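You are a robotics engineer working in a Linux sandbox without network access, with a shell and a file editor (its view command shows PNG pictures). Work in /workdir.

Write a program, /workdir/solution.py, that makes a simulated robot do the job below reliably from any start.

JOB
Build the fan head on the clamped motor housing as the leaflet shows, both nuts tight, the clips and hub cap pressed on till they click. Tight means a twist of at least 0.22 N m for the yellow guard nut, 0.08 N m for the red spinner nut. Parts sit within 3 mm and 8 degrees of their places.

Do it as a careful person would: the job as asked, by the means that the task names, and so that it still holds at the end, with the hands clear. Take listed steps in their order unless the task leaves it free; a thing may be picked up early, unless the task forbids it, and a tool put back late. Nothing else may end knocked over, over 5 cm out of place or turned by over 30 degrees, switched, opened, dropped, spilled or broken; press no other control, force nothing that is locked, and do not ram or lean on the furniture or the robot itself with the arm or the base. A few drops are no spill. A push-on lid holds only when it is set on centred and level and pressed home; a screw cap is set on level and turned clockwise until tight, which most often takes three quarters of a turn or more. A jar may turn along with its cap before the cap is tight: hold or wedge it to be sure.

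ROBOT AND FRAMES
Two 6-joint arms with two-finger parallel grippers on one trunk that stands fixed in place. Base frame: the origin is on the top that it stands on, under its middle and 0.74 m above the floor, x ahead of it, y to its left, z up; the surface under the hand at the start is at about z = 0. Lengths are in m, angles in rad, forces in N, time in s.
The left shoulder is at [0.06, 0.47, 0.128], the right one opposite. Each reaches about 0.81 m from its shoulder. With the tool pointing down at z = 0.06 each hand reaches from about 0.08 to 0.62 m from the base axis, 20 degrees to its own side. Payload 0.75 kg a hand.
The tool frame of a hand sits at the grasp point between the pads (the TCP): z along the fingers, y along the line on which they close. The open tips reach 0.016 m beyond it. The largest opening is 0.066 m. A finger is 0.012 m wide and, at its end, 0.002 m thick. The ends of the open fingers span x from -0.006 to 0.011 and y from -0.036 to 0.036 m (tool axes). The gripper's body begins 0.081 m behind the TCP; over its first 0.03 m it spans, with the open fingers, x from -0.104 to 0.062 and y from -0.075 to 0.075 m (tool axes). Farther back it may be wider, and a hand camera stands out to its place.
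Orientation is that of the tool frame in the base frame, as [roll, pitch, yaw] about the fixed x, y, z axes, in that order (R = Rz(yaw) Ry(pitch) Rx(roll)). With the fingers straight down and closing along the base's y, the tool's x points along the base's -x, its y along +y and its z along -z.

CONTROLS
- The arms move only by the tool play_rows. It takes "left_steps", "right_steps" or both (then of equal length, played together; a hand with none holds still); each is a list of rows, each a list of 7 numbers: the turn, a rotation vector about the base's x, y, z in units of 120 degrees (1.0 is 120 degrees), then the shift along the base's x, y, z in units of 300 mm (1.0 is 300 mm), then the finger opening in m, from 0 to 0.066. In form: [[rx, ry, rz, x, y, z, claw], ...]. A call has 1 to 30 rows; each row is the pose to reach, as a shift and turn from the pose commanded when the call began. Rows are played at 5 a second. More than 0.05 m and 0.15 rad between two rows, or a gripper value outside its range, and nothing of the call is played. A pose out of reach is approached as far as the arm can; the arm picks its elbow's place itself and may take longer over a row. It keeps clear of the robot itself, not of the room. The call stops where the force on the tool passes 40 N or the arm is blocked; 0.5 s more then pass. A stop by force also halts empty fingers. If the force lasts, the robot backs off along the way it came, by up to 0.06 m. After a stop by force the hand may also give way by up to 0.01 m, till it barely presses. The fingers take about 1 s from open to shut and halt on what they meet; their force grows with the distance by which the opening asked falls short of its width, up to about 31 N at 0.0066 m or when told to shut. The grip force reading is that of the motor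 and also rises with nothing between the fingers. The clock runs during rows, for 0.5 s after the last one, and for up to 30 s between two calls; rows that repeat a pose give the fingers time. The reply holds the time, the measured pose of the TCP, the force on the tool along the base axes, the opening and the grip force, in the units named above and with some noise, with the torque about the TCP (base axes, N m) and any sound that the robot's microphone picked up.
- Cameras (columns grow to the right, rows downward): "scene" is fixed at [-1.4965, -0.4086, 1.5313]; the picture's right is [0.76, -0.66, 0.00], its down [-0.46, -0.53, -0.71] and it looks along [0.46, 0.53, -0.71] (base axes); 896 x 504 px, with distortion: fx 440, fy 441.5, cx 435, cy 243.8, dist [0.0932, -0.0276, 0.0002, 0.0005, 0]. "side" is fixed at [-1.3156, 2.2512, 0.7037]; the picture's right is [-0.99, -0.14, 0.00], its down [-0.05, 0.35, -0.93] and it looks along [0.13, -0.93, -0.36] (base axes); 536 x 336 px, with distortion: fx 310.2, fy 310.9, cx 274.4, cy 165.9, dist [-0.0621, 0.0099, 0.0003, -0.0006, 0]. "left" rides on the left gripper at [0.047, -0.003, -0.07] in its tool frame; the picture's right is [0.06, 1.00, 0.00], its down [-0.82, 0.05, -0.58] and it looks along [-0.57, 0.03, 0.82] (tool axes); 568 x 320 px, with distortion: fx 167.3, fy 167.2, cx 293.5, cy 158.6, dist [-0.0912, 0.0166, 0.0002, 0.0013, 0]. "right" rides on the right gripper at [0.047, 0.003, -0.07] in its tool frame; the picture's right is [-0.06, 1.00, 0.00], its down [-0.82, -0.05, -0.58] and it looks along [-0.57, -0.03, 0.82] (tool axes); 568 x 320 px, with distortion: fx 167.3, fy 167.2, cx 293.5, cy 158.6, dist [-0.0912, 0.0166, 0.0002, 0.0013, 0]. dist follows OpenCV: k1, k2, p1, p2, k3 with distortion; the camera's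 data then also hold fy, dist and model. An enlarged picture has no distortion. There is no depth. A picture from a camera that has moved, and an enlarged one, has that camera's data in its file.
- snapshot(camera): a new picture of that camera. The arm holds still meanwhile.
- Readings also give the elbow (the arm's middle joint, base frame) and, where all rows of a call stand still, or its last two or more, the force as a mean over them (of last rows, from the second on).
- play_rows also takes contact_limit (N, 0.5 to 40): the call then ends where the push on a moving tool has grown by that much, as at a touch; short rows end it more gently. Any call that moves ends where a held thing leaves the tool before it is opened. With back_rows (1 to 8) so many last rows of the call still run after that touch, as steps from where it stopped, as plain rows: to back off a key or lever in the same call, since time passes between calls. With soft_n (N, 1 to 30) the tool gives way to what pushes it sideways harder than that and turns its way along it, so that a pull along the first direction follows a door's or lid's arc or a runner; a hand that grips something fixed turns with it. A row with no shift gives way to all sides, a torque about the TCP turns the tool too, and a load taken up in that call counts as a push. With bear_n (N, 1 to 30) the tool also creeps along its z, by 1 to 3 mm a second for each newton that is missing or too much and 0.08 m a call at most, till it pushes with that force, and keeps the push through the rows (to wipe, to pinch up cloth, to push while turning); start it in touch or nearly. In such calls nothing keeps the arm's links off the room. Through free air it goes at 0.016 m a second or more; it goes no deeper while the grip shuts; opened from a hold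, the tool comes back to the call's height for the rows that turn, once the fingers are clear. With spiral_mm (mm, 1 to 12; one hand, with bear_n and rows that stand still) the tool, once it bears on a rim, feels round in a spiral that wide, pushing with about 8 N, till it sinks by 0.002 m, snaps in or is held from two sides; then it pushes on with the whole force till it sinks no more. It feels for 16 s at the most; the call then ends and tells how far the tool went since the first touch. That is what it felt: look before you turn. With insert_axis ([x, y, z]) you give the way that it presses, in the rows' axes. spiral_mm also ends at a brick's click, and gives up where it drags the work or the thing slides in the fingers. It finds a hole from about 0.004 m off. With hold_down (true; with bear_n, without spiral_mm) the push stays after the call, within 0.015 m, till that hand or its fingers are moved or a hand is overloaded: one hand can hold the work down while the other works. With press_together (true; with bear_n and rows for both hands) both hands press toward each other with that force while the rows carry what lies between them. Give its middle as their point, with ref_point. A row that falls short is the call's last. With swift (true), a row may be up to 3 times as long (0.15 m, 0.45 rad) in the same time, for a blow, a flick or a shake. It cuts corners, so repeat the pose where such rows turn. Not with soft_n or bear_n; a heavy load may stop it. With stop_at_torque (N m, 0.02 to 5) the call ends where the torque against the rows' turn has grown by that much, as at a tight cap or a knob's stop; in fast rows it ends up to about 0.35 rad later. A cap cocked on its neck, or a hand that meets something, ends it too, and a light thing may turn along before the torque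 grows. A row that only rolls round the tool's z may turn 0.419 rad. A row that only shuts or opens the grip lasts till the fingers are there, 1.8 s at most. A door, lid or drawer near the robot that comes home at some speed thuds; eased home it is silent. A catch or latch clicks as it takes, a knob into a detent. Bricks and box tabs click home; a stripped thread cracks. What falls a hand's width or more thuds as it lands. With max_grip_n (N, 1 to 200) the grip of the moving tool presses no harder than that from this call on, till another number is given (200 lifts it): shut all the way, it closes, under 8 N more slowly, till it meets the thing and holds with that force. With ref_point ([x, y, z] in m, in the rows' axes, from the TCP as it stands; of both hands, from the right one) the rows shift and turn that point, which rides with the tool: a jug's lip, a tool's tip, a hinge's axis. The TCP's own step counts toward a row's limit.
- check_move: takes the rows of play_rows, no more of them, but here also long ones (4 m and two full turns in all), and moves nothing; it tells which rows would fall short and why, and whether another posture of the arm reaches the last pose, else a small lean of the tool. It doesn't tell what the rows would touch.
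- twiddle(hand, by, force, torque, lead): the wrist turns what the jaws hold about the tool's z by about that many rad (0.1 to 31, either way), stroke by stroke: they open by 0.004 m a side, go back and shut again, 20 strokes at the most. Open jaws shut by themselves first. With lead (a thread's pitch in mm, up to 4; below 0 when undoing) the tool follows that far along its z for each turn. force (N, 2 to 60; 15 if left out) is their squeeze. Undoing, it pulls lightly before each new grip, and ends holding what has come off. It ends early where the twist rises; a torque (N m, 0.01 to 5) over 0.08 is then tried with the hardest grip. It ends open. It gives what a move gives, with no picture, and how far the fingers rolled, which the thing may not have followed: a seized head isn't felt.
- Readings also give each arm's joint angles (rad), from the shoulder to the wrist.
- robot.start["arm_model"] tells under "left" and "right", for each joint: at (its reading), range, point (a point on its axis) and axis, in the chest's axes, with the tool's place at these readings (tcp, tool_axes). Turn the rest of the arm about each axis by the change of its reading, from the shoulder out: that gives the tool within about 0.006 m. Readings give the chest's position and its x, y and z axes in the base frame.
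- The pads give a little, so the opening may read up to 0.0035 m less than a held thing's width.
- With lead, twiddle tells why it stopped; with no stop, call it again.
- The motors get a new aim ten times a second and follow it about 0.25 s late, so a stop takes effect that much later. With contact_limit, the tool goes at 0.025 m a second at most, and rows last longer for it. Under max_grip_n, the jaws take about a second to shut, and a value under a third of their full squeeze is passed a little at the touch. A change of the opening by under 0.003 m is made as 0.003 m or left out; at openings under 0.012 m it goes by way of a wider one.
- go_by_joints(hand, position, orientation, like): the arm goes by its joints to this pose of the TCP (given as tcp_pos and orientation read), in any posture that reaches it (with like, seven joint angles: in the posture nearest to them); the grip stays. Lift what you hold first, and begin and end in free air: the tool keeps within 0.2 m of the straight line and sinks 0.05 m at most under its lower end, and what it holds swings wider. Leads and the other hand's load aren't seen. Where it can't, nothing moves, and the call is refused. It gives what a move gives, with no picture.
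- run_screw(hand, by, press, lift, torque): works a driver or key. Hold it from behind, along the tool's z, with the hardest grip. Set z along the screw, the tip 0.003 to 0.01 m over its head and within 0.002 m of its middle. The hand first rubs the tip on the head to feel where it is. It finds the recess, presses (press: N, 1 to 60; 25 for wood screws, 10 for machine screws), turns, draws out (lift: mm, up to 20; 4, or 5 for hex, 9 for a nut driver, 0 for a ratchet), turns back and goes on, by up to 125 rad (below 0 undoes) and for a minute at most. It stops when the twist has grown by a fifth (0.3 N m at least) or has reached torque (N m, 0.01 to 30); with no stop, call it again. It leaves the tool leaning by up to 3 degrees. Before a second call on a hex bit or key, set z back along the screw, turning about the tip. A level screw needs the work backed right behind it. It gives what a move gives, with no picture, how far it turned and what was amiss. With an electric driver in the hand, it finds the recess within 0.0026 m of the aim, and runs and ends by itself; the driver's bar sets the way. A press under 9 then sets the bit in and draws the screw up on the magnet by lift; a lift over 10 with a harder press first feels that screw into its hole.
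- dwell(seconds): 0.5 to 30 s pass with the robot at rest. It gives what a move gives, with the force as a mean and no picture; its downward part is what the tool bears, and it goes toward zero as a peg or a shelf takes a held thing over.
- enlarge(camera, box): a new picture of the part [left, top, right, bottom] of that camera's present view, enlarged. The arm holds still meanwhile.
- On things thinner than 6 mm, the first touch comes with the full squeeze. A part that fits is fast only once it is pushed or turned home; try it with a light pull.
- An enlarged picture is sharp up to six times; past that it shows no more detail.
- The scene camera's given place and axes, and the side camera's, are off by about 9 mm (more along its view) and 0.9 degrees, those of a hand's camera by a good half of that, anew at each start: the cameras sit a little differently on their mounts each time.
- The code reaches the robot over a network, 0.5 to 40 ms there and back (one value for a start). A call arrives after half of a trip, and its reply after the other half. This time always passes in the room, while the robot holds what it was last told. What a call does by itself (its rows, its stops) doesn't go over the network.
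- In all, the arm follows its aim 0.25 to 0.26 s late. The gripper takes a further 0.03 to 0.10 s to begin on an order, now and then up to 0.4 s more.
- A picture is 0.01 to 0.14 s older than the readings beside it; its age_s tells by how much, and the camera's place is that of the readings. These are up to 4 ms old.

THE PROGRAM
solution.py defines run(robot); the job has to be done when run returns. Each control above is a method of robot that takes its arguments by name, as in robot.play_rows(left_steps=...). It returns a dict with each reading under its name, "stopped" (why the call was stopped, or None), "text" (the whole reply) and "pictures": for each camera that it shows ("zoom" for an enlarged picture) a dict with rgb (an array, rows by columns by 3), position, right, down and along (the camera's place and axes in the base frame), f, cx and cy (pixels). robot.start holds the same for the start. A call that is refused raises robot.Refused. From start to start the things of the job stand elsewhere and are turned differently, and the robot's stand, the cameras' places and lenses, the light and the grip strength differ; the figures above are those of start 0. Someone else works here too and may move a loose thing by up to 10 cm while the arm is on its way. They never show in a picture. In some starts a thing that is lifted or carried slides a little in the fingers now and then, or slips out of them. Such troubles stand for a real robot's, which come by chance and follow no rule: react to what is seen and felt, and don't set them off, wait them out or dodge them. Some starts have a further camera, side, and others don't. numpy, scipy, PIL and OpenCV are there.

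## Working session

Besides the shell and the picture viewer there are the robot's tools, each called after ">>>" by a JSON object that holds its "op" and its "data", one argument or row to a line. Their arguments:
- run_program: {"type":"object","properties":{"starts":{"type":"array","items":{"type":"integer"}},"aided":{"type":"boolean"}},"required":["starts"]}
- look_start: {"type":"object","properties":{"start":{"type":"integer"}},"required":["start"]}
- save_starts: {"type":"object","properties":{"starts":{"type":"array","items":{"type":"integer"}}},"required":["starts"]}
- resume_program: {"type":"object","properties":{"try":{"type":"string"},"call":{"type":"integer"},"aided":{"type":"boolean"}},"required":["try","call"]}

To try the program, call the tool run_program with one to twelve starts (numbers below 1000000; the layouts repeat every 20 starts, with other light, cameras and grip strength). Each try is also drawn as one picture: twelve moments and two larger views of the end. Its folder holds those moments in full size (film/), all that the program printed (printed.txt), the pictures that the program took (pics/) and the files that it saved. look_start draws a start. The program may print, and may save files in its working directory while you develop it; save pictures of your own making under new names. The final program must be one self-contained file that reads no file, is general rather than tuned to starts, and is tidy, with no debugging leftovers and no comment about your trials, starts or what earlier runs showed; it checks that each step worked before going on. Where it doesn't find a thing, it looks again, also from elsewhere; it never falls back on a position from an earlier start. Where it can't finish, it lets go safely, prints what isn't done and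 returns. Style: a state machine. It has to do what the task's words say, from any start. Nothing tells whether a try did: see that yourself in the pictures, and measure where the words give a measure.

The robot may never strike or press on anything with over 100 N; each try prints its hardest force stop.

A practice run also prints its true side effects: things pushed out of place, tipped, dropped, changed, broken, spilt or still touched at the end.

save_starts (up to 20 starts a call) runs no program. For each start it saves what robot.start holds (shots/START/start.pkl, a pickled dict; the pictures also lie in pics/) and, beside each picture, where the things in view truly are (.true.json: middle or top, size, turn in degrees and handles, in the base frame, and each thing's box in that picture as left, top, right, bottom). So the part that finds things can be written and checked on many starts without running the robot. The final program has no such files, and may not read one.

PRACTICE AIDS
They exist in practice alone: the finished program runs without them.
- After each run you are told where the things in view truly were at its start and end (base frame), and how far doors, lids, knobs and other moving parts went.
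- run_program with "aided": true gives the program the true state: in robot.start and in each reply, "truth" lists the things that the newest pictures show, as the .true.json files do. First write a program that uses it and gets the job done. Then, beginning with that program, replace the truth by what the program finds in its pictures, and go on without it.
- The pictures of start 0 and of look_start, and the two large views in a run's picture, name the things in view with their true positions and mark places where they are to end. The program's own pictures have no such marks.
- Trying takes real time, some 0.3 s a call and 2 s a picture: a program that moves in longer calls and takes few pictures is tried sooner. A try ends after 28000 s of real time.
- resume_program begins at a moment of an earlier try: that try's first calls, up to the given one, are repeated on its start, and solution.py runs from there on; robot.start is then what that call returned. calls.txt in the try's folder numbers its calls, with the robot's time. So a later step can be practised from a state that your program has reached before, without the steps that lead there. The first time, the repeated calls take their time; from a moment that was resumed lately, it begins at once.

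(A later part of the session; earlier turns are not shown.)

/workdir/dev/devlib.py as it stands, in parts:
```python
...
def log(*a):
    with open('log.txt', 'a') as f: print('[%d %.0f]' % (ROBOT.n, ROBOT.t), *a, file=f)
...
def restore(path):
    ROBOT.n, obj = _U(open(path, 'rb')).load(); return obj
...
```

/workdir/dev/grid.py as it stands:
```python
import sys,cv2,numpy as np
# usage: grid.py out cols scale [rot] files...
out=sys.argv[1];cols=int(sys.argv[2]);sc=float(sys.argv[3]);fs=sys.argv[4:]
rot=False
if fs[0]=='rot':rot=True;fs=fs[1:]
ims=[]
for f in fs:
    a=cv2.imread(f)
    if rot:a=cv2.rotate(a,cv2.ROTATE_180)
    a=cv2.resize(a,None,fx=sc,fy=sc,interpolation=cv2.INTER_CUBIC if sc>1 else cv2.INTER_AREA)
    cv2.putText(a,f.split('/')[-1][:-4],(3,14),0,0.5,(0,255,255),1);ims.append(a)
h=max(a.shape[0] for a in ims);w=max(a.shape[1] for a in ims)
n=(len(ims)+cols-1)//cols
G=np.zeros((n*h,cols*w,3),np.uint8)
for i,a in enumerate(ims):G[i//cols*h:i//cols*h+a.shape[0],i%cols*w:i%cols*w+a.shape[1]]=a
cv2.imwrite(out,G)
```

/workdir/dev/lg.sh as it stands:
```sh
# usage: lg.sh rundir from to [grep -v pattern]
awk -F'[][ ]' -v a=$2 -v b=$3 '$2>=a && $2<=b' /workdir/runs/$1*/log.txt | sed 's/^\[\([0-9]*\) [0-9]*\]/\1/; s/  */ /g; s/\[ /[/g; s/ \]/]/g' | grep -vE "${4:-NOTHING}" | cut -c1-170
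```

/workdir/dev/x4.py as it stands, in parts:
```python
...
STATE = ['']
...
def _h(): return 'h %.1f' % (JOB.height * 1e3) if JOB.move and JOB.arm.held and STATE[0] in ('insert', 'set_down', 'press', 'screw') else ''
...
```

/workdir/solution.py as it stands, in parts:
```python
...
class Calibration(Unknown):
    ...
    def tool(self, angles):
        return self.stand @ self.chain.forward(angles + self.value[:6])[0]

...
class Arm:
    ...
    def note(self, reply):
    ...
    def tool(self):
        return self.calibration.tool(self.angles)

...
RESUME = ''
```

```bash
cd /workdir; sh dev/lg.sh 030_start48 352 540 'sight|view'
```

```text
352 look white front guard 0.85 n 88/143 moved [0.9 0.6 -0.4 0.8 0.3 1.3]
352 HOME white front guard [0.5 0.6 -0.2] [1.7 -0.]
352 STATE choose 
352 MOVE blue guard clip right effort 1.4 from [480.9 -416.2 -0.] to seat lean 0.00
352 STATE approach blue guard clip
354 look blue guard clip 0.82 n 63/77 moved [-0.1 -1.1 -0.1 -0.7 -0.2 -0.1]
355 glide miss [-0. -0.3 1.1] [-0.2 0.2 -5.3] F [4.1 0.3 -0.8] w 26.6
356 look blue guard clip 0.79 n 61/77 moved [0.1 -0.3 0. -0. -0.1 -0.1]
356 STATE grasp blue guard clip
357 glide miss [-0.2 0.6 0.8] [-4.1 2.1 0.9] F [1.8 0.9 -1.6] w 26.6
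358 fingers 14.1
359 regard blue guard clip 0.89 0.87 n 54/78 moved [0.1 -0.4 -0. 0. 1.3 0.1]
359 held [3. -0. 21.] [0.6 -1. -1000.]
359 STATE lift blue guard clip
360 glide miss [1.1 0.6 0.2] [-0.9 -0.4 4.8] F [6.6 0.3 -1.2] w 14.1
361 regard blue guard clip 0.85 0.85 n 52/78 moved [-0. -0. 0. -0.5 0.6 0.]
361 held [3.1 -0.1 21.] [-0. -0.4 -1000.]
361 STATE carry blue guard clip
363 regard blue guard clip 0.74 0.72 n 45/78 moved [0. 0. -0. 0. 0.4 0.]
363 held [3. -0. 21.] [-0.5 -0.5 -1000.]
363 STATE insert blue guard clip
364 glide h 14.6 miss [0.1 -0.3 0.6] [0.4 -2.7 -0.9] F [-2.3 -2.2 -3.4] w 14.1
365 regard blue guard clip 0.74 0.70 n 45/78 moved [-0. -0. -0. -0.2 0.9 0.]
366 look white front guard 0.50 n 14/112 moved [-0.1 0.1 0.2 -1.4 -0. -1.7]
366 trim h 14.6 miss [0.2 -0.3 0.] [0.6 -1.8 -0.9] F [-2.3 -2.2 -3.4]
367 glide h 10.2 miss [-0.1 0.1 1.1] [2.2 -4.5 4.9] F [-1.7 -3.2 -2.] w 14.1
368 glide h 5.4 miss [0.4 -0.5 0.6] [-2.8 -0. 6.2] F [-0.9 -2.4 -2.3] w 14.1
368 STATE press blue guard clip
369 push 8 h 4.1 F [2.1 7.5 3.4] w 14.1
370 push 12 h 1.5 F [3. 9. 8.8] w 14.1
371 push 16 h 0.8 F [4.4 13.2 20.5] w 14.1
372 REPLY play_rows None snap []
372 push 20 h -1.8 F [5.4 12.6 18.1] snap w 14.1
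373 push 0 h -1.7 F [-3.5 -4.4 -6.] snap w 14.1
373 STATE release blue guard clip
374 fingers 23.2
375 glide miss [0.2 0.9 -0.5] [-3. -2.9 1.7] F [3.4 4.5 0.5] w 23.2
375 STATE verify blue guard clip
376 look blue guard clip 0.84 n 66/79 moved [0.4 -2.2 0.6 0.2 3.9 2.8]
376 HOME blue guard clip [1.3 -0.8 0.4] [3.7 3.8]
376 STATE choose 
376 MOVE blue guard clip left effort 1.9 from [140.5 -81.3 -0.1] to seat lean -0.15
376 STATE approach blue guard clip
379 look blue guard clip 0.94 n 74/79 moved [-0.1 -1.1 0.3 -0.3 0.1 -0.3]
380 glide miss [1. 0.8 1.8] [-0.4 4.6 1.1] F [0. 0.8 0.3] w 27.0
381 look blue guard clip 0.85 n 68/80 moved [-0.2 -0.7 0.1 0.4 -0.2 -0.4]
381 STATE grasp blue guard clip
382 glide miss [0.7 0.2 -1.9] [0.3 1.6 -5.9] F [0.8 -5.4 -0.4] w 27.0
383 glide miss [0.4 -1. 0.9] [0.7 -2.4 -1.9] F [2.1 -10.2 0.1] w 27.0
384 fingers 13.7
385 regard blue guard clip 0.85 0.82 n 53/80 moved [0.9 0.5 0.1 -1.1 -1.2 -3.3]
385 held [5.5 0.1 21.3] [-151.1 1. -988.5]
385 STATE lift blue guard clip
386 glide miss [-0.2 0.4 -1.5] [-0.2 1. -1.9] F [0.1 -6.7 -0.9] w 13.7
387 regard blue guard clip 0.85 0.85 n 52/80 moved [0. 0. -0.1 0.7 0.5 -0.]
387 held [5.5 0.1 21.4] [-152. 0.8 -988.4]
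387 STATE carry blue guard clip
389 regard blue guard clip 0.87 0.87 n 53/80 moved [0. -0. -0. 0.7 1. 0.]
389 held [5.5 0.1 21.4] [-153.2 1.1 -988.2]
389 STATE insert blue guard clip
390 glide h 13.3 miss [0.1 -0.2 -0.7] [-0.3 0.3 -3.] F [1.5 -4.7 -0.3] w 13.7
391 regard blue guard clip 0.87 0.87 n 53/80 moved [0. -0. -0. 0.1 1. -0.]
392 look white front guard 0.46 n 21/112 moved [-0.4 -0.5 0.1 6.4 -4.4 -0.4]
392 trim h 13.3 miss [0.1 -0.3 0.] [0.3 1. -3.1] F [1.5 -4.7 -0.3]
393 glide h 7.3 miss [0.1 0.2 -0.5] [-0.4 1.1 -1.1] F [-1.3 4.5 -2.9] w 13.7
393 STATE press blue guard clip
394 push 8 h 5.2 F [2.3 -4.2 5.5] w 13.3
395 push 12 h 3.7 F [4.6 -8.2 9.9] w 13.3
396 push 16 h 1.6 F [5.2 -7.6 12.8] w 13.3
397 push 20 h 0.6 F [11.3 -18.2 22.2] w 13.3
398 push 0 h 0.7 F [-1.9 3. -3.5] w 13.3
398 STATE release blue guard clip
399 fingers 23.2
400 glide miss [0.4 -0.6 0.3] [-2.1 -1.9 0.1] F [0.2 1.4 -2.5] w 23.2
401 look blue guard clip 0.64 n 51/80 moved [-1.3 -1.2 -0.9 3.8 0.8 2.]
401 STATE tamp blue guard clip
402 fingers 0.0
403 glide miss [0.4 -0.4 1.4] [0.6 -3.1 -1.9] F [1.7 -0.2 -0.7] w 0.0
403 trim miss [0.4 -0.4 6.4] [0.6 -3.1 -1.9] F [1.7 -0.2 -0.7]
404 glide miss [-0. 0.3 -0.2] [-1.2 -1. -1.] F [-0.7 4.4 -3.3] w 0.0
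405 glide miss [-0.1 -0.6 5.] [3.3 -8.2 -1.9] F [-0.3 0.4 4.6] w 0.0
406 push 8 F [3. -6.3 9.] w 0.0
407 push 12 F [3.5 -3.9 11.5] w 0.0
408 push 16 F [10.6 -18.3 19.5] w 0.0
409 push 20 F [10.6 -19.5 23.7] w 0.0
410 REPLY play_rows stopped in row 2 (left hand): the force on the tool passed its limit at 40 N (the readings are from after the stop); the commanded pose is now the mea
410 push 24 F [-3.5 6.1 -1.1] w 0.0
411 push 0 F [-1.8 1.7 -1.4] w 0.0
412 glide miss [-0.5 0.9 -4.1] [-3.6 9.2 -0.2] F [-3.6 6.2 -4.2] w 0.0
413 fingers 27.0
413 STATE verify blue guard clip
414 look blue guard clip 0.62 n 50/80 moved [-1. -0.7 1.3 1.6 3.5 1.2]
414 TROUBLE verify the blue guard clip is not home
414 STATE recover blue guard clip
415 push 0 F [-2.5 6.1 -4.5] w 27.0
416 fingers 27.0
417 glide miss [-0.5 -0.6 1.8] [4.8 -3.2 -0.8] F [0.7 -0.4 0.6] w 27.0
417 STATE choose 
417 MOVE blue guard clip left effort 3.1 from [285.5 52.2 106.] to seat lean 0.00
417 STATE approach blue guard clip
419 look blue guard clip 0.83 n 65/78 moved [-0.3 -0.4 0.3 0.1 1.5 0.2]
420 glide miss [-0.2 0.3 -0.8] [-0.5 1.4 0.4] F [0.2 -0.8 -0.8] w 27.0
421 look blue guard clip 0.73 n 57/78 moved [-0.2 -0.7 0. 0.9 0.5 0.]
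421 STATE grasp blue guard clip
422 glide miss [0.3 -0.9 0.1] [-0.5 4.4 0.4] F [1.8 -3.9 0.1] w 27.0
423 fingers 13.3
424 regard blue guard clip 0.74 0.76 n 44/79 moved [0.3 -0.5 -0.2 0.7 -0.2 12.7]
424 held [4.3 0.1 19.5] [-0.4 0.8 -1000.]
424 STATE press blue guard clip
425 push 8 h 1.1 F [2.4 -6.1 7.9] w 13.3
426 push 12 h 1.0 F [2.3 -4.5 12.6] w 13.3
427 REPLY play_rows None snap []
427 push 16 h -0.1 F [6. -11.8 20.5] snap w 13.3
428 push 0 h 0.0 F [0.4 -0.8 0.2] snap w 13.3
428 STATE release blue guard clip
429 fingers 23.2
430 glide miss [-0.2 0.4 -0.8] [-0.9 2. 0.1] F [-1.1 2. -3.3] w 23.2
430 STATE verify blue guard clip
431 look blue guard clip 0.76 n 59/78 moved [-1.3 -0.6 0.2 -1.6 2.4 1.1]
431 HOME blue guard clip [-0.9 0.2 0.2] [2.4 3.3]
431 STATE choose 
431 MOVE blue guard clip right effort 2.0 from [532.6 -448. -0.] to seat lean 0.00
431 STATE approach blue guard clip
434 look blue guard clip 0.86 n 67/78 moved [-0.1 0.6 -0.3 -0.1 0.5 0.1]
435 glide miss [-0.7 -0. -0.1] [3.3 2.4 1.] F [1.1 -0.5 -0.9] w 27.0
436 look blue guard clip 0.84 n 66/79 moved [-0.1 -0. -0. -0.9 0.6 0.]
436 STATE grasp blue guard clip
437 glide miss [-0.4 -0.1 -0.6] [2.1 3. -1.8] F [-0.7 -0.7 -2.1] w 27.0
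438 fingers 13.3
439 regard blue guard clip 0.88 0.88 n 50/80 moved [-0.2 -0.8 -0.1 0.1 1.7 0.1]
439 held [3. -0. 19.7] [-0.5 -2.4 -1000.]
439 STATE lift blue guard clip
440 glide miss [-0.4 -0.1 -0.7] [2.4 1.1 1.5] F [-2. 0. -2.9] w 13.3
441 regard blue guard clip 0.89 0.89 n 51/80 moved [0. 0. 0. 0.1 0.7 -0.]
441 held [3. -0. 19.6] [-1.1 -2.2 -1000.]
441 STATE carry blue guard clip
444 regard blue guard clip 0.82 0.82 n 47/80 moved [0. -0. 0. -0. 0.6 0.]
444 held [3. -0. 19.6] [-1.7 -1.8 -1000.]
444 STATE insert blue guard clip
445 glide h 13.8 miss [-0.2 0.1 -0.2] [2.3 0.4 -0.7] F [-2.5 -0.9 -3.4] w 13.3
446 regard blue guard clip 0.82 0.81 n 47/80 moved [-0. 0. 0. 0.2 0.7 -0.]
447 look white front guard 0.79 n 22/114 moved [0.4 0.2 0.4 1.4 -1.2 10.4]
447 trim h 13.8 miss [-0.2 0.1 0.] [2.6 1.3 -0.8] F [-2.5 -0.9 -3.4]
448 glide h 9.3 miss [-0.3 0.4 1.] [0.6 1.4 -1.7] F [6.5 7. 2.7] w 13.3
449 glide h 6.4 miss [-0.2 0.1 2.4] [2.3 -0.7 -2.6] F [-9.1 -8.3 -4.9] w 13.3
449 STATE press blue guard clip
450 push 8 h 6.0 F [6.5 7.5 8.1] w 13.3
451 push 12 h 5.9 F [2.1 4.2 8.7] w 13.3
452 push 16 h 0.9 F [-7.8 -5. 5.8] w 13.3
453 push 20 h -1.1 F [13.4 16.5 22.9] w 13.3
454 push 0 h -0.5 F [4.1 4.7 0.2] w 13.3
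454 STATE release blue guard clip
455 fingers 23.2
456 glide miss [-0.2 -0.2 2.9] [3.7 -0.3 -0.9] F [-9.6 -8.3 -5.8] w 23.2
457 look blue guard clip 0.78 n 61/78 moved [0.9 1.8 -0.5 0.2 2.3 -1.7]
457 STATE tamp blue guard clip
458 fingers 0.0
459 glide miss [-0.1 0.4 0.2] [2.4 3. -3.] F [0.5 0.7 -2.2] w 0.0
459 trim miss [-0.1 0.4 5.2] [2.4 3. -3.] F [0.5 0.7 -2.2]
460 glide miss [-0.5 0.2 -0.6] [0.6 2.1 0.4] F [3.1 2.7 1.3] w 0.0
461 glide miss [-0.3 0.7 3.9] [7.8 1.8 0.1] F [-3.2 -3.3 1.2] w 0.0
462 push 8 F [6.4 6.3 10.3] w 0.0
463 push 12 F [0. 0.6 9.9] w 0.0
464 push 16 F [12.1 12.7 21.9] w 0.0
465 push 20 F [12.2 13.7 25.7] w 0.0
466 push 24 F [14.9 16.2 30.9] w 0.0
467 REPLY play_rows stopped in row 2 (right hand): the force on the tool passed its limit at 40 N (the readings are from after the stop); the commanded pose is now the me
467 push 28 F [3.5 2.1 4.5] w 0.4
468 push 0 F [0.8 0.4 1.9] w 0.4
469 glide miss [-0.1 -0.1 -4.] [-9.2 -0.6 -1.5] F [4.5 6.1 2.5] w 0.0
470 fingers 27.0
470 STATE verify blue guard clip
471 look blue guard clip 0.87 n 67/77 moved [0.4 1.6 1.4 -3.9 4.1 -1.1]
471 TROUBLE verify the blue guard clip is not home
471 STATE recover blue guard clip
472 push 0 F [7.1 7.4 4.5] w 27.0
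473 fingers 27.0
474 glide miss [0.7 -0.6 -5.] [-8.1 5.4 1.3] F [11.6 9.7 5.9] w 27.0
474 STATE choose 
474 MOVE blue guard clip right effort 3.7 from [436.9 -100.1 106.1] to seat lean 0.00
474 STATE approach blue guard clip
476 look blue guard clip 0.91 n 71/78 moved [-0.1 -0.4 0.1 1.3 0.3 0.]
477 glide miss [0.4 -0.1 -2.8] [-1.5 2.8 -2.9] F [12.7 11.6 4.1] w 27.0
478 look blue guard clip 0.78 n 62/79 moved [-0.4 -0.4 -0.3 1.6 0.2 -0.]
478 STATE grasp blue guard clip
479 glide miss [-0.3 -0.2 0.5] [-0.2 0.3 0.7] F [-6.1 -6.5 -5.7] w 27.0
480 fingers 13.3
481 regard blue guard clip 0.82 0.82 n 46/80 moved [0.6 -0.3 0.4 -1.3 1.2 0.2]
481 held [2.1 -0. 20.9] [3.8 -0.3 -1000.]
481 STATE press blue guard clip
482 push 8 h 1.1 F [4. 4.6 5.1] w 13.3
483 push 12 h 0.9 F [1. 3.3 10.1] w 13.3
484 push 16 h 0.4 F [11.6 15. 21.1] w 13.3
485 push 20 h -3.3 F [12.6 14.9 22.7] w 13.3
486 push 0 h -2.8 F [8.5 8.9 3.1] w 13.3
486 STATE release blue guard clip
487 fingers 23.2
488 glide miss [0.2 -0.3 0.2] [0.8 2. -2.5] F [-4.3 -4.3 -4.] w 23.2
489 look blue guard clip 0.82 n 64/78 moved [1.2 2.3 -0.4 -0.9 3. -1.5]
489 STATE tamp blue guard clip
490 fingers 0.0
491 glide miss [0.8 -0.9 0.7] [1.1 1. -2.9] F [-7. -8.2 -6.] w 0.0
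492 trim miss [0. -0.5 4.8] [-0.7 -0.9 3.9] F [-0.6 -0.1 -2.9]
493 glide miss [0.7 -1. 0.4] [1.3 3. -3.5] F [2.3 1.5 0.] w 0.0
494 glide miss [0.5 -0.8 4.7] [6.5 2.8 4.2] F [-4.6 -4.4 -1.2] w 0.0
495 push 8 F [1.2 2.2 7.2] w 0.0
496 push 12 F [10. 13.2 18.5] w 0.0
497 push 16 F [0.6 2.2 12.2] w 0.0
498 push 20 F [13. 13.2 25.] w 0.0
499 push 24 F [16.7 17.9 28.8] w 0.0
500 REPLY play_rows stopped in row 2 (right hand): the force on the tool passed its limit at 40 N (the readings are from after the stop); the commanded pose is now the me
500 push 28 F [1. -0.4 2.3] w 0.4
501 push 0 F [0.5 0.7 3.] w 0.4
502 glide miss [0.4 -0.2 -3.2] [-8.1 2.3 -2.4] F [-7. -7.5 -5.4] w 0.0
503 fingers 27.0
503 STATE verify blue guard clip
504 look blue guard clip 0.81 n 63/78 moved [0.6 1.6 1.2 -1.8 2.7 -0.9]
504 TROUBLE verify the blue guard clip is not home
504 STATE recover blue guard clip
505 push 0 F [-0.7 0.2 -1.1] w 27.0
506 fingers 27.0
507 glide miss [1.2 -0.2 -5.1] [-10.3 3.6 5.4] F [11.9 11. 5.5] w 27.0
507 STATE choose 
507 MOVE blue guard clip right effort 3.7 from [436.2 -100.4 106.1] to seat lean 0.00
507 STATE approach blue guard clip
509 look blue guard clip 0.90 n 70/78 moved [-0.3 -0.3 0.1 0.5 0.5 0.]
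510 glide miss [-0.6 0.1 0.6] [3.8 -3.3 -1.8] F [0.4 0.7 -0.3] w 27.0
511 look blue guard clip 0.78 n 62/79 moved [-0.4 -0.4 -0. 0.7 -0.4 -0.]
511 STATE grasp blue guard clip
512 glide miss [-0.1 -0.2 3.5] [3.1 0.8 1.9] F [-8.7 -8.7 -5.3] w 27.0
513 glide miss [-0.7 -0.7 -1.] [-1.3 -1.1 0.9] F [-5.8 -5.1 -3.4] w 27.0
514 fingers 13.3
515 regard blue guard clip 0.79 0.78 n 46/80 moved [0.5 -0.1 0.2 -1. 2.8 0.9]
515 held [1.8 -0. 19.2] [1.9 -0.9 -1000.]
515 STATE press blue guard clip
516 push 8 h 0.9 F [9.2 9.8 10.9] w 13.3
517 push 12 h 0.9 F [5.1 7.4 13.3] w 13.3
518 push 16 h 0.5 F [2.5 6. 16.2] w 13.3
519 push 20 h -0.0 F [5.4 8.3 20.1] w 13.3
520 push 0 h 0.6 F [-0.1 0.8 0.6] w 13.3
520 STATE release blue guard clip
521 fingers 23.2
522 glide miss [0.3 -0.1 0.6] [-2.5 -1.9 -1.1] F [2.9 2.7 1.1] w 23.2
523 look blue guard clip 0.79 n 62/78 moved [1. 1.9 -0.6 -0.8 1.9 -1.]
523 STATE tamp blue guard clip
524 fingers 0.0
525 glide miss [0.7 -1.4 0.] [0.4 0.1 2.2] F [-6.1 -6.5 -5.6] w 0.0
527 trim miss [0. -0.3 5.4] [2. -5. -1.7] F [-3.8 -3. -3.9]
528 glide miss [-0.2 0.2 -0.1] [2.5 -0. -1.1] F [3.1 3.3 1.5] w 0.0
529 glide miss [0.2 0.8 4.4] [9.6 -2.3 3.6] F [11.8 11.3 10.9] w 0.0
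530 push 8 F [2.9 3.1 7.] w 0.0
531 push 12 F [3.9 3.3 12.2] w 0.0
532 push 16 F [6.4 6.8 16.9] w 0.0
533 push 20 F [7. 7.3 20.5] w 0.0
534 push 24 F [15.7 17.6 30.7] w 0.0
535 REPLY play_rows stopped in row 2 (right hand): the force on the tool passed its limit at 40 N (the readings are from after the stop); the commanded pose is now the me
535 push 28 F [2.2 3.7 4.2] w 0.4
536 push 0 F [0.3 1.6 3.] w 0.4
537 glide miss [0.5 -0. -4.6] [-9. 2.4 -1.7] F [-5.6 -5.1 -4.5] w 0.0
538 fingers 27.0
538 STATE verify blue guard clip
539 look blue guard clip 0.90 n 70/78 moved [0.3 0.7 1.3 -0.8 3.9 -0.4]
539 TROUBLE verify the blue guard clip is not home
539 STATE recover blue guard clip
540 push 0 F [-4.4 -3.4 -1.3] w 27.0
```

```bash
cd /workdir; cat dev/devlib.py; ls runs/030_start48 | head -30
```

```text
# ================= development helpers (not in the final program)
import pickle, os, sys, time, traceback, io
np.set_printoptions(precision=1, suppress=True, linewidth=200)
def log(*a):
    with open('log.txt', 'a') as f: print('[%d %.0f]' % (ROBOT.n, ROBOT.t), *a, file=f)
class Proxy:
    def __init__(s, robot): s.r = robot; s.n = 0; s.t = 0; s.start = robot.start; s.Refused = robot.Refused; s.last = robot.start
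    def __getattr__(s, name):
        f = getattr(s.r, name)
        def call(**k):
            s.n += 1; r = f(**k); s.t = r.get('time', s.t)
            if name == 'play_rows': s.last = r
            if r.get('stopped') or r.get('heard') or any('out of reach' in k for k in r): log('REPLY', name, r.get('stopped'), r.get('heard'), [k for k in r if 'out of reach' in k])
            return r
        return call
def overlay(sg):
    v = sg.view; a = np.ascontiguousarray(v.rgb.clip(0, 255).astype(np.uint8)[:, :, ::-1])
    if hasattr(sg, 'edges'):
        for p, g in zip(v.project(apply(sg.frame, sg.edges.points)), sg.good):
            cv2.circle(a, tuple(int(round(x * 16)) for x in p), 16, (0, 255, 0) if g else (255, 0, 255), -1, cv2.LINE_AA, 4)
    a = np.ascontiguousarray(a[::-1, ::-1]); cv2.putText(a, '%.2f %d/%d' % (sg.share, sg.count, sg.drawn), (3, 310), 0, 0.6, (0, 255, 255), 1)
    return a
def rawpic(view): return dict(rgb=view.rgb.astype(np.uint8), f=view.focal[0], fy=view.focal[1], cx=view.centre[0], cy=view.centre[1], dist=view.dist)
_SG = []
_init = Sighting.__init__
def _logged(s, view, shape, guess, spread, hiders=()):
    _init(s, view, shape, guess, spread, hiders); s.guess, s.spread = guess, spread; _SG.append(s)
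Sighting.__init__ = _logged
def _flush(eyes, arm, what):
    if not _SG: log(what, 'nothing to see'); return
    s = max(_SG, key=lambda s: s.share * s.count); view = s.view; tag = '%03d_%s' % (ROBOT.n, s.shape.name.split()[-1] + s.shape.name[0])
    cv2.imwrite('s' + tag + '.jpg', overlay(s))
    pic = rawpic(view); pic['rgb'] = cv2.imencode('.png', pic['rgb'])[1]
    pickle.dump(dict(pic=pic, guesses=[(x.guess, x.spread) for x in _SG], frame=s.frame, name=s.shape.name, opening=view.opening, mount=view.calibration.mount, tool=view.calibration.tool(view.angles),
                     others=[(p.shape.name, p.thing.frame) for p in eyes.bench.parts if p.thing], held=arm.held and (arm.held.shape.name, arm.held.in_camera)), open('s' + tag + '.pkl', 'wb'))
    log(what, s.shape.name, ' '.join('%.2f' % x.share for x in _SG[:8]), 'n %d/%d' % (s.count, s.drawn), 'moved', step_between(s.guess, s.frame) * 1e3); _SG.clear()
_sight = Eyes.sight
def _lsight(s, arm, part, guesses):
    r = _sight(s, arm, part, guesses); _flush(s, arm, sys._getframe(1).f_code.co_name); return r
Eyes.sight = _lsight
_laf = Eyes.look_at_fingers
def _llaf(s, arm):
    r = _laf(s, arm); _flush(s, arm, 'fingers'); return r
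Eyes.look_at_fingers = _llaf
_chart = Chart.__init__
def _lchart(s, view, cue, hiders):
    _chart(s, view, cue, hiders)
    if not hasattr(view, 'saved'):
        view.saved = 1; cv2.imwrite('p%03d_all.jpg' % ROBOT.n, view.rgb[::-1, ::-1, ::-1].astype(np.uint8))
        pickle.dump(dict(pic=rawpic(view), camera=view.camera, mount=view.calibration.mount), open('p%03d_all.pkl' % ROBOT.n, 'wb'))
Chart.__init__ = _lchart
def shot(arm, tag, box=None):
    v = arm.picture(box); cv2.imwrite('p%03d_%s.jpg' % (ROBOT.n, tag), v.rgb[::-1, ::-1, ::-1].astype(np.uint8)); return v
class _P(pickle.Pickler):
    def persistent_id(s, o):
        if o is ROBOT: return 'robot'
        if isinstance(o, type) and globals().get(o.__name__) is o: return 'c' + o.__name__
class _U(pickle.Unpickler):
    def persistent_load(s, p): return ROBOT if p == 'robot' else globals()[p[1:]]
def checkpoint(obj, tag):
    with open('ck_%s.pkl' % tag, 'wb') as f: _P(f).dump((ROBOT.n, obj))
def restore(path):
    ROBOT.n, obj = _U(open(path, 'rb')).load(); return obj
def run(robot):
    global ROBOT
    ROBOT = Proxy(robot); t = time.process_time()
    try: main(ROBOT)
    except Exception: log(traceback.format_exc()); print('EXC', traceback.format_exc()[-300:])
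    log('cpu', time.process_time() - t)
_track = Arm.track
def _ltrack(s, path, opening=None, free=True):
    q0, give, c0 = s.angles.copy(), s.give.copy(), s.commanded.copy(); t0 = ROBOT.t
    r = _track(s, path, opening, free)
    with open('track.pkl', 'ab') as f: pickle.dump(dict(n=ROBOT.n, side=s.side, q0=q0, path=np.array(path), give=give, q=s.angles.copy(), free=free, done=r, t=(t0, ROBOT.t), held=s.held and s.held.shape.name), f)
    return r
Arm.track = _ltrack
calls.txt
ck_045_choose.pkl
ck_077_insert.pkl
ck_090_choose.pkl
ck_108_choose.pkl
ck_119_insert.pkl
ck_133_choose.pkl
ck_138_choose.pkl
ck_164_choose.pkl
ck_176_insert.pkl
ck_183_screw.pkl
ck_225_choose.pkl
ck_238_insert.pkl
ck_249_choose.pkl
ck_261_insert.pkl
ck_267_screw.pkl
ck_331_choose.pkl
ck_344_insert.pkl
ck_352_choose.pkl
ck_363_insert.pkl
ck_368_press.pkl
ck_376_choose.pkl
ck_389_insert.pkl
ck_393_press.pkl
ck_417_choose.pkl
ck_424_press.pkl
ck_431_choose.pkl
ck_444_insert.pkl
ck_449_press.pkl
ck_474_choose.pkl
```

```bash
cd /workdir/runs/030_start48; python3 ../../dev/grid.py /tmp/g.png 3 1.0 s376*.jpg s401*.jpg s414*.jpg s457*.jpg s471*.jpg s481*.jpg s489*.jpg s504*.jpg s515*.jpg; sh ../../dev/lg.sh 030_start48 541 690 'sight|view|glide|look|trim|fingers|regard|held'
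```

```text
542 STATE choose 
542 MOVE blue guard clip right effort 3.7 from [436.6 -100.1 106.2] to seat lean 0.00
542 STATE approach blue guard clip
546 STATE grasp blue guard clip
549 STATE press blue guard clip
550 push 8 h 0.9 F [11.6 12.7 15.9] w 13.3
551 push 12 h 1.1 F [4.5 6.1 13.6] w 13.3
552 push 16 h 0.9 F [8. 11.7 19.9] w 13.3
553 push 20 h -0.4 F [8.6 12.7 23.5] w 13.3
554 push 0 h 0.1 F [-5.8 -5.2 0.3] w 13.3
554 STATE release blue guard clip
557 STATE tamp blue guard clip
562 push 8 F [11.2 11.2 14.9] w 0.0
563 push 12 F [0.9 3.5 12.5] w 0.0
564 push 16 F [10. 12.6 21.6] w 0.0
565 push 20 F [1.6 4.3 20.] w 0.0
566 REPLY play_rows stopped in row 2 (right hand): the force on the tool passed its limit at 40 N (the readings are from after the stop); the commanded pose is now the me
566 push 24 F [2.6 3. 2.] w 0.0
567 push 0 F [2.3 2.8 1.7] w 0.0
569 STATE verify blue guard clip
570 TROUBLE verify the blue guard clip is not home
570 STATE recover blue guard clip
571 push 0 F [0.8 0.9 1.2] w 27.0
573 STATE choose 
573 MOVE blue guard clip right effort 3.8 from [436. -100.3 104.8] to seat lean -0.15
573 STATE approach blue guard clip
577 STATE grasp blue guard clip
580 STATE press blue guard clip
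581 push 8 h -0.4 F [12.5 16.2 14.3] w 13.3
582 push 12 h -0.6 F [9.8 14.7 16.7] w 13.3
583 push 16 h -0.9 F [10.2 17.4 21.7] w 13.3
584 push 20 h -3.2 F [10. 17.9 21.2] w 13.3
585 push 0 h -2.9 F [-5.8 -4.7 -0.4] w 13.3
585 STATE release blue guard clip
588 STATE tamp blue guard clip
595 push 8 F [13.3 14. 14.1] w 0.0
596 push 12 F [11.5 13.8 17.7] w 0.0
597 push 16 F [9.2 13.7 21.2] w 0.0
598 REPLY play_rows None snap []
598 push 20 F [13.5 18.1 26.] snap w 0.0
599 push 0 F [2.7 2.8 2.] snap w 0.0
601 STATE verify blue guard clip
602 HOME blue guard clip [-1.1 -0.9 0.1] [-0.5 1.]
602 STATE choose 
602 MOVE blue guard clip right effort 6.9 from [512.9 -264.8 -0.] to seat lean -0.45
602 STATE approach blue guard clip
606 STATE grasp blue guard clip
609 STATE lift blue guard clip
611 STATE carry blue guard clip
613 STATE insert blue guard clip
622 STATE press blue guard clip
623 push 8 h 1.0 F [1.2 3.5 2.3] w 13.3
624 push 12 h -0.4 F [16. 22.5 17.7] w 13.3
625 REPLY play_rows stopped in row 2 (right hand): the force on the tool passed its limit at 40 N (the readings are from after the stop); the commanded pose is now the me
625 push 16 h -1.9 F [-5.8 -8.6 -4.5] w 12.9
626 push 0 h -1.7 F [-5.8 -8.2 -3.8] w 12.9
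626 STATE release blue guard clip
629 STATE tamp blue guard clip
637 push 8 F [11.6 16.2 15.1] w 0.0
638 push 12 F [5. 8.1 14.] w 0.0
639 push 16 F [6.9 12.7 20.] w 0.0
640 REPLY play_rows stopped in row 2 (right hand): the force on the tool passed its limit at 40 N (the readings are from after the stop); the commanded pose is now the me
640 push 20 F [-10.5 -14.2 -6.1] w 0.0
641 push 0 F [-9.4 -14.6 -5.1] w 0.0
643 STATE verify blue guard clip
644 TROUBLE verify the blue guard clip is not home
644 STATE recover blue guard clip
645 push 0 F [-1.3 -0.6 -3.1] w 27.0
647 STATE choose 
647 MOVE blue guard clip left effort 9.3 from [440.2 51.3 106.1] to seat lean -0.45
647 STATE approach blue guard clip
652 STATE grasp blue guard clip
655 STATE press blue guard clip
656 push 8 h 0.1 F [4. -11.2 10.5] w 13.3
657 REPLY play_rows None snap []
657 push 12 h -1.3 F [6.4 -16.7 17.4] snap w 13.3
658 push 0 h -1.2 F [8.4 -5.5 3.3] snap w 13.3
658 STATE release blue guard clip
660 STATE verify blue guard clip
661 HOME blue guard clip [1. 1. 0.1] [5.7 6.2]
661 STATE choose 
661 MOVE teal hub cap right effort 0.7 from [302.7 -371.8 0.] to seat lean -0.15
661 STATE approach teal hub cap
666 STATE grasp teal hub cap
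669 STATE lift teal hub cap
671 STATE carry teal hub cap
673 STATE insert teal hub cap
678 STATE press teal hub cap
679 push 8 h 1.3 F [2.3 4.7 4.4] w 42.2
680 push 12 h 0.1 F [10.9 18.5 16.5] w 42.2
681 REPLY play_rows None snap []
681 push 16 h -2.0 F [2.4 9.1 10.1] snap w 42.2
682 push 0 h -1.8 F [-2.2 -3.1 -2.] snap w 42.2
682 STATE release teal hub cap
684 STATE verify teal hub cap
685 HOME teal hub cap [-0.3 -0.9 -0.5] [4.3 4.6]
685 STATE choose 
685 STATE finish teal hub cap
686 cpu 33.104869383
```

View /tmp/g.png

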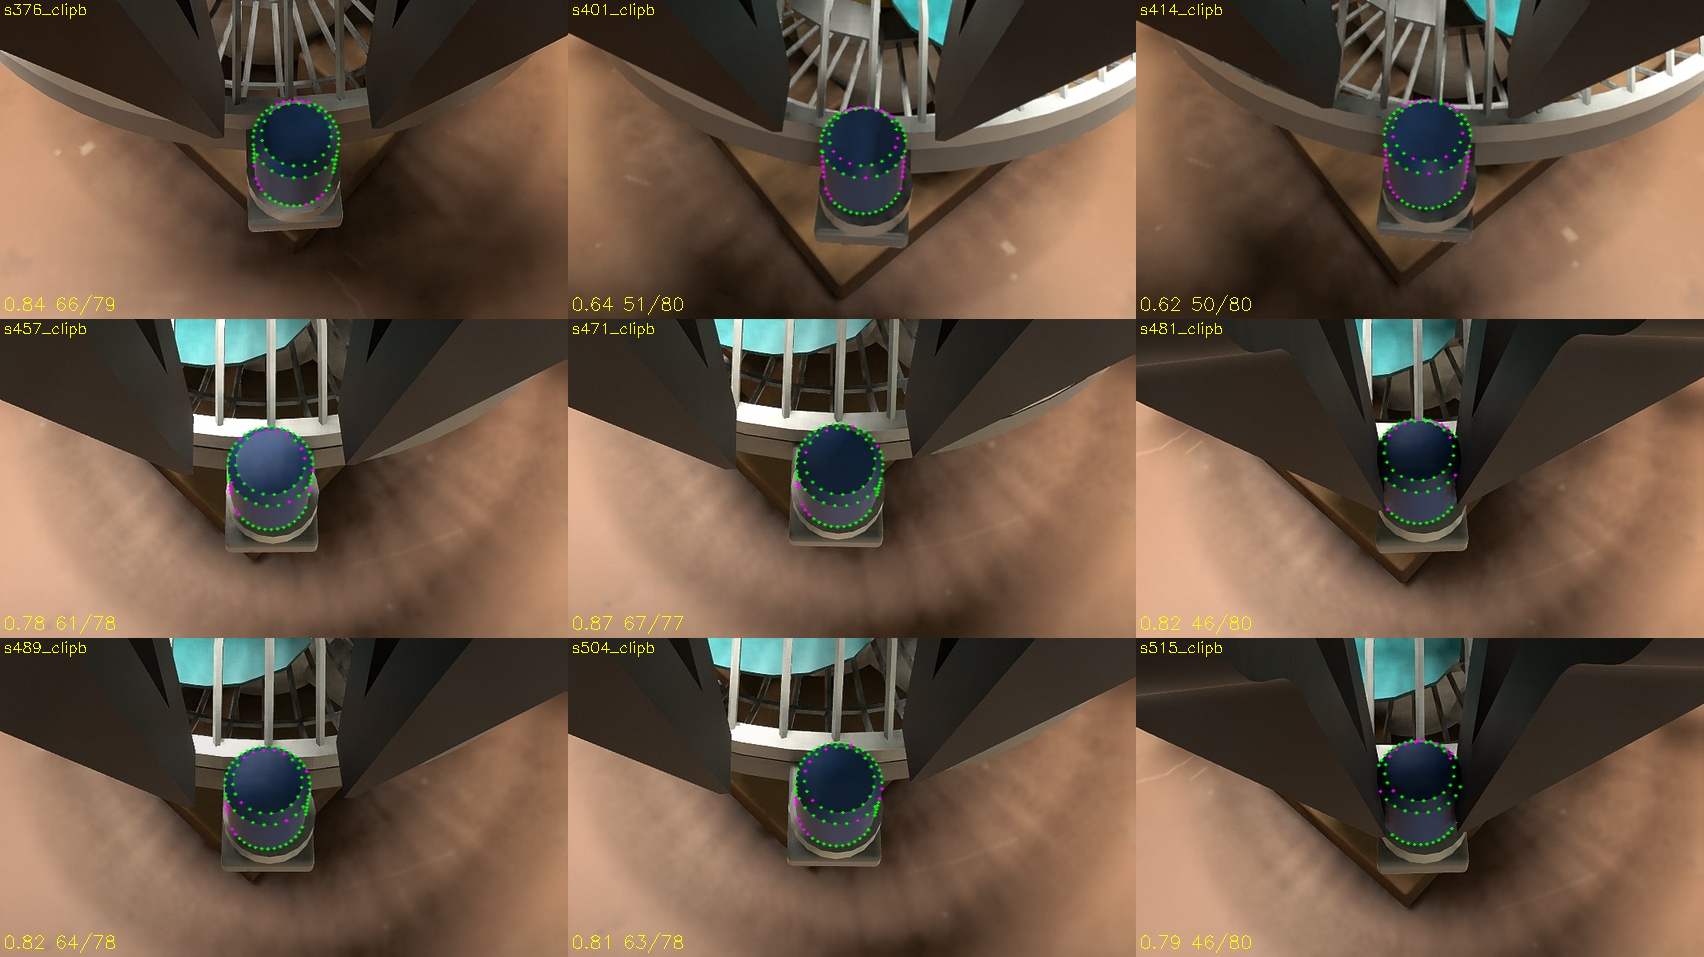

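```bash
cd /workdir; cat > dev/x5.py <<'EOF'

def main(robot):
    global JOB
    JOB = j = restore(RESUME); a = j.arm; STATE[0] = 'press'
    def bear(n, rows=5):
        r = robot.play_rows(**{a.side + '_steps': [[0.0] * 6 + [a.opening]] * rows}, bear_n=n)
        a.note(r); log('bear', n, _h(), {k: v for k, v in r.items() if 'force' in k and 'left' not in k}, r['stopped'], r.get('heard'), a.tool[:3, 3] * 1e3)
        return r
    for n in (4, 7, 10, 13, 16, 19, 22, 25):
        r = bear(n, 10)
        if r.get('heard') or r['stopped']: break
    log(r['text'])
EOF
cat > dev/mkx.sh <<'EOF'
# usage: mkx.sh experiment checkpoint
cd /workdir; (cat src/*.py dev/devlib.py dev/x4.py dev/$1.py; echo "RESUME = '$2'") > solution.py; python3 -c "import solution"
EOF
sh dev/mkx.sh x5 /workdir/runs/030_start48/ck_449_press.pkl; sed -n 447,452p runs/030_start48/calls.txt | cut -c1-200
```

```text
447 830.5 s enlarge
448 832.5 s play_rows
449 834.4 s play_rows
450 835.4 s play_rows
451 836.3 s play_rows
452 837.2 s play_rows
```

>>> {"op": "resume_program", "data": {
  "try": "030_start48",
  "call": 449
}}

```text
start 48: the program ran to its end; ended at 850 s after 6 calls; force stops 1, the hardest at 40 N; side effects: fh front is still touched; fh clip3 is still touched; picture: runs/031_start48/film.png
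truly, at the start (base frame, m): fan motor middle [0.481, 0.32, 0.039], turned 31.0 degrees; grey rear guard middle [0.191, 0.078, 0.022], turned 159.0 degrees; teal rotor middle [0.554, 0.215, 0.01], turned 92.0 degrees; white front guard middle [0.282, -0.198, 0.026], turned -120.0 degrees; yellow guard nut middle [0.318, 0.33, 0.007], turned -160.0 degrees; red spinner nut middle [0.442, -0.374, 0.008], turned 125.0 degrees; teal hub cap middle [0.302, -0.368, 0.007], turned 86.0 degrees; blue guard clip middle [0.479, -0.415, 0.007], turned 85.0 degrees; blue guard clip middle [0.511, -0.263, 0.007], turned 44.0 degrees; blue guard clip middle [0.531, -0.446, 0.007], turned -147.0 degrees
truly, at the end (base frame, m): fan motor middle [0.36, -0.021, 0.087], turned -94.0 degrees; grey rear guard middle [0.36, -0.02, 0.092], turned -178.0 degrees; teal rotor middle [0.368, -0.02, 0.106], turned 44.0 degrees; white front guard middle [0.36, -0.02, 0.127], turned -88.0 degrees; yellow guard nut middle [0.36, -0.02, 0.081], turned 152.0 degrees; red spinner nut middle [0.36, -0.021, 0.124], turned 118.0 degrees; teal hub cap middle [0.302, -0.368, 0.007], turned 86.0 degrees; blue guard clip middle [0.287, -0.098, 0.112], turned 130.0 degrees; blue guard clip middle [0.511, -0.263, 0.007], turned 44.0 degrees; blue guard clip middle [0.438, -0.094, 0.112], turned 23.0 degrees; leaflet middle [0.679, -0.174, 0.133], turned -92.0 degrees
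```

```bash
cd /workdir; cut -c1-900 runs/031_start48/log.txt
```

```text
[450 837] bear 4 h 1.2 {'right_contact_force': [0.5, 0.2, 5.2], 'right_mean force': [2.05, 1.62, 4.54], 'right_gripper_force': 28.4} None None [436.9 -95.1 125.7]
[451 840] bear 7 h 0.9 {'right_contact_force': [7.8, 6.1, 16.8], 'right_mean force': [4.93, 4.05, 12.1], 'right_gripper_force': 28.9} None None [437.  -94.9 125.4]
[452 842] bear 10 h 1.0 {'right_contact_force': [1.6, 0.4, 11.3], 'right_mean force': [5.05, 3.58, 13.88], 'right_gripper_force': 29.0} None None [437.3 -94.7 125.4]
[453 844] bear 13 h 0.8 {'right_contact_force': [7.3, 5.2, 18.4], 'right_mean force': [6.48, 4.72, 17.2], 'right_gripper_force': 28.8} None None [437.3 -94.6 125.3]
[454 847] bear 16 h 0.5 {'right_contact_force': [6.3, 5.2, 21.9], 'right_mean force': [7.56, 5.49, 20.49], 'right_gripper_force': 29.6} None None [437.5 -94.3 125. ]
[455 850] REPLY play_rows None snap []
[455 850] bear 19 h -3.6 {'right_contact_force': [5.1, 2.7, 22.4], 'right_mean force': [5.96, 3.79, 21.9], 'right_gripper_force': 29.2} None snap [438.  -93.9 120.9]
[455 850] time: 849.6
left_tcp_pos: [0.3184, 0.4265, 0.2103]
left_orientation: [-3.14, -0.007, -3.101]
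left_contact_force: [0.1, -0.1, -0.3]
left_mean force: [0.64, 0.0, 0.21]
left_wrist_torque: [-0.03, 0.05, 0.01]
left_grip_width: 0.0232
left_gripper_force: 0.1
left_joint angles: [0.164, -0.312, 0.0, 1.957, 0.003, 1.504, 0.202]
left_elbow: [0.0251, 0.476, 0.4319]
right_tcp_pos: [0.4357, -0.0962, 0.125]
right_orientation: [-3.089, 0.08, -0.758]
right_contact_force: [5.1, 2.7, 22.4]
right_mean force: [5.96, 3.79, 21.9]
right_wrist_torque: [-0.53, 0.28, 0.02]
right_grip_width: 0.0133
right_gripper_force: 29.2
right_joint angles: [0.752, 0.611, 0.0, 1.014, 0.082, 1.47, -1.637]
right_elbow: [0.221, -0.3191, 0.3402]
right joints allow a turn about the tool's z of: [4.712, -1.396]
chest position: [-0.0002, -0.0, 0.128]
chest axes: [[1.0, 0.0, 0.0003], [0.0, 1.0, -0.0001], [-0.0003, 0.0001, 1.0]]
heard: snap
stops so far: 1, the hardest at 40 N
[455 850] cpu 0.05663973700000002
```

```bash
cd /workdir; sed -i 's/for n in (4, 7, 10, 13, 16, 19, 22, 25)/for n in (10, 13, 16, 18, 20, 22, 24, 26, 28, 30)/; s/    log(r\[.text.\])//' dev/x5.py; sh dev/mkx.sh x5 /workdir/runs/030_start48/ck_449_press.pkl
```

```text
(no output)
```

>>> {"op": "resume_program", "data": {
  "try": "030_start48",
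  "call": 461
}}

```text
start 48: the program ran to its end; ended at 873 s after 9 calls; force stops 0; side effects: fh clip3 is still touched; picture: runs/032_start48/film.png
truly, at the start (base frame, m): fan motor middle [0.481, 0.32, 0.039], turned 31.0 degrees; grey rear guard middle [0.191, 0.078, 0.022], turned 159.0 degrees; teal rotor middle [0.554, 0.215, 0.01], turned 92.0 degrees; white front guard middle [0.282, -0.198, 0.026], turned -120.0 degrees; yellow guard nut middle [0.318, 0.33, 0.007], turned -160.0 degrees; red spinner nut middle [0.442, -0.374, 0.008], turned 125.0 degrees; teal hub cap middle [0.302, -0.368, 0.007], turned 86.0 degrees; blue guard clip middle [0.479, -0.415, 0.007], turned 85.0 degrees; blue guard clip middle [0.511, -0.263, 0.007], turned 44.0 degrees; blue guard clip middle [0.531, -0.446, 0.007], turned -147.0 degrees
truly, at the end (base frame, m): grey rear guard middle [0.36, -0.02, 0.092], turned -178.0 degrees; teal rotor middle [0.368, -0.02, 0.106], turned 44.0 degrees; white front guard middle [0.36, -0.02, 0.127], turned -88.0 degrees; yellow guard nut middle [0.36, -0.02, 0.081], turned 152.0 degrees; red spinner nut middle [0.36, -0.021, 0.124], turned 118.0 degrees; teal hub cap middle [0.302, -0.368, 0.007], turned 86.0 degrees; blue guard clip middle [0.438, -0.094, 0.112], turned 24.0 degrees; leaflet middle [0.679, -0.174, 0.133], turned -92.0 degrees
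```

```bash
cd /workdir; cut -c1-900 runs/032_start48/log.txt
```

```text
[450 852] bear 10 h 11.2 {'right_contact_force': [9.2, 7.9, 16.2], 'right_mean force': [6.16, 6.2, 13.02], 'right_gripper_force': 20.7} None None [433.8 -96.6 135.5]
[451 855] bear 13 h 10.6 {'right_contact_force': [8.1, 7.1, 17.8], 'right_mean force': [8.03, 7.95, 17.21], 'right_gripper_force': 21.3} None None [434.1 -95.9 134.9]
[452 857] bear 16 h 10.7 {'right_contact_force': [6.4, 5.1, 22.0], 'right_mean force': [7.4, 6.56, 19.89], 'right_gripper_force': 21.4} None None [434.2 -95.8 135. ]
[453 860] bear 18 h 10.6 {'right_contact_force': [5.1, 4.3, 23.3], 'right_mean force': [5.56, 4.86, 22.59], 'right_gripper_force': 21.2} None None [434.4 -95.6 134.9]
[454 862] bear 20 h 10.6 {'right_contact_force': [5.4, 5.4, 25.8], 'right_mean force': [5.45, 5.13, 25.07], 'right_gripper_force': 21.2} None None [434.6 -95.3 134.8]
[455 865] bear 22 h 10.6 {'right_contact_force': [5.0, 3.9, 27.9], 'right_mean force': [4.95, 4.34, 27.19], 'right_gripper_force': 22.1} None None [435.  -95.3 134.8]
[456 868] bear 24 h 10.5 {'right_contact_force': [6.5, 5.7, 28.9], 'right_mean force': [4.24, 4.02, 29.32], 'right_gripper_force': 21.2} None None [435.4 -94.9 134.8]
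[457 870] bear 26 h 10.2 {'right_contact_force': [4.9, 4.7, 31.6], 'right_mean force': [5.62, 5.25, 31.64], 'right_gripper_force': 21.3} None None [435.6 -94.5 134.5]
[458 872] REPLY play_rows None snap []
[458 872] bear 28 h 9.9 {'right_contact_force': [5.8, 3.7, 32.3], 'right_mean force': [5.13, 4.08, 33.65], 'right_gripper_force': 21.4} None snap [435.8 -94.4 134.1]
[458 872] cpu 0.061995202
```

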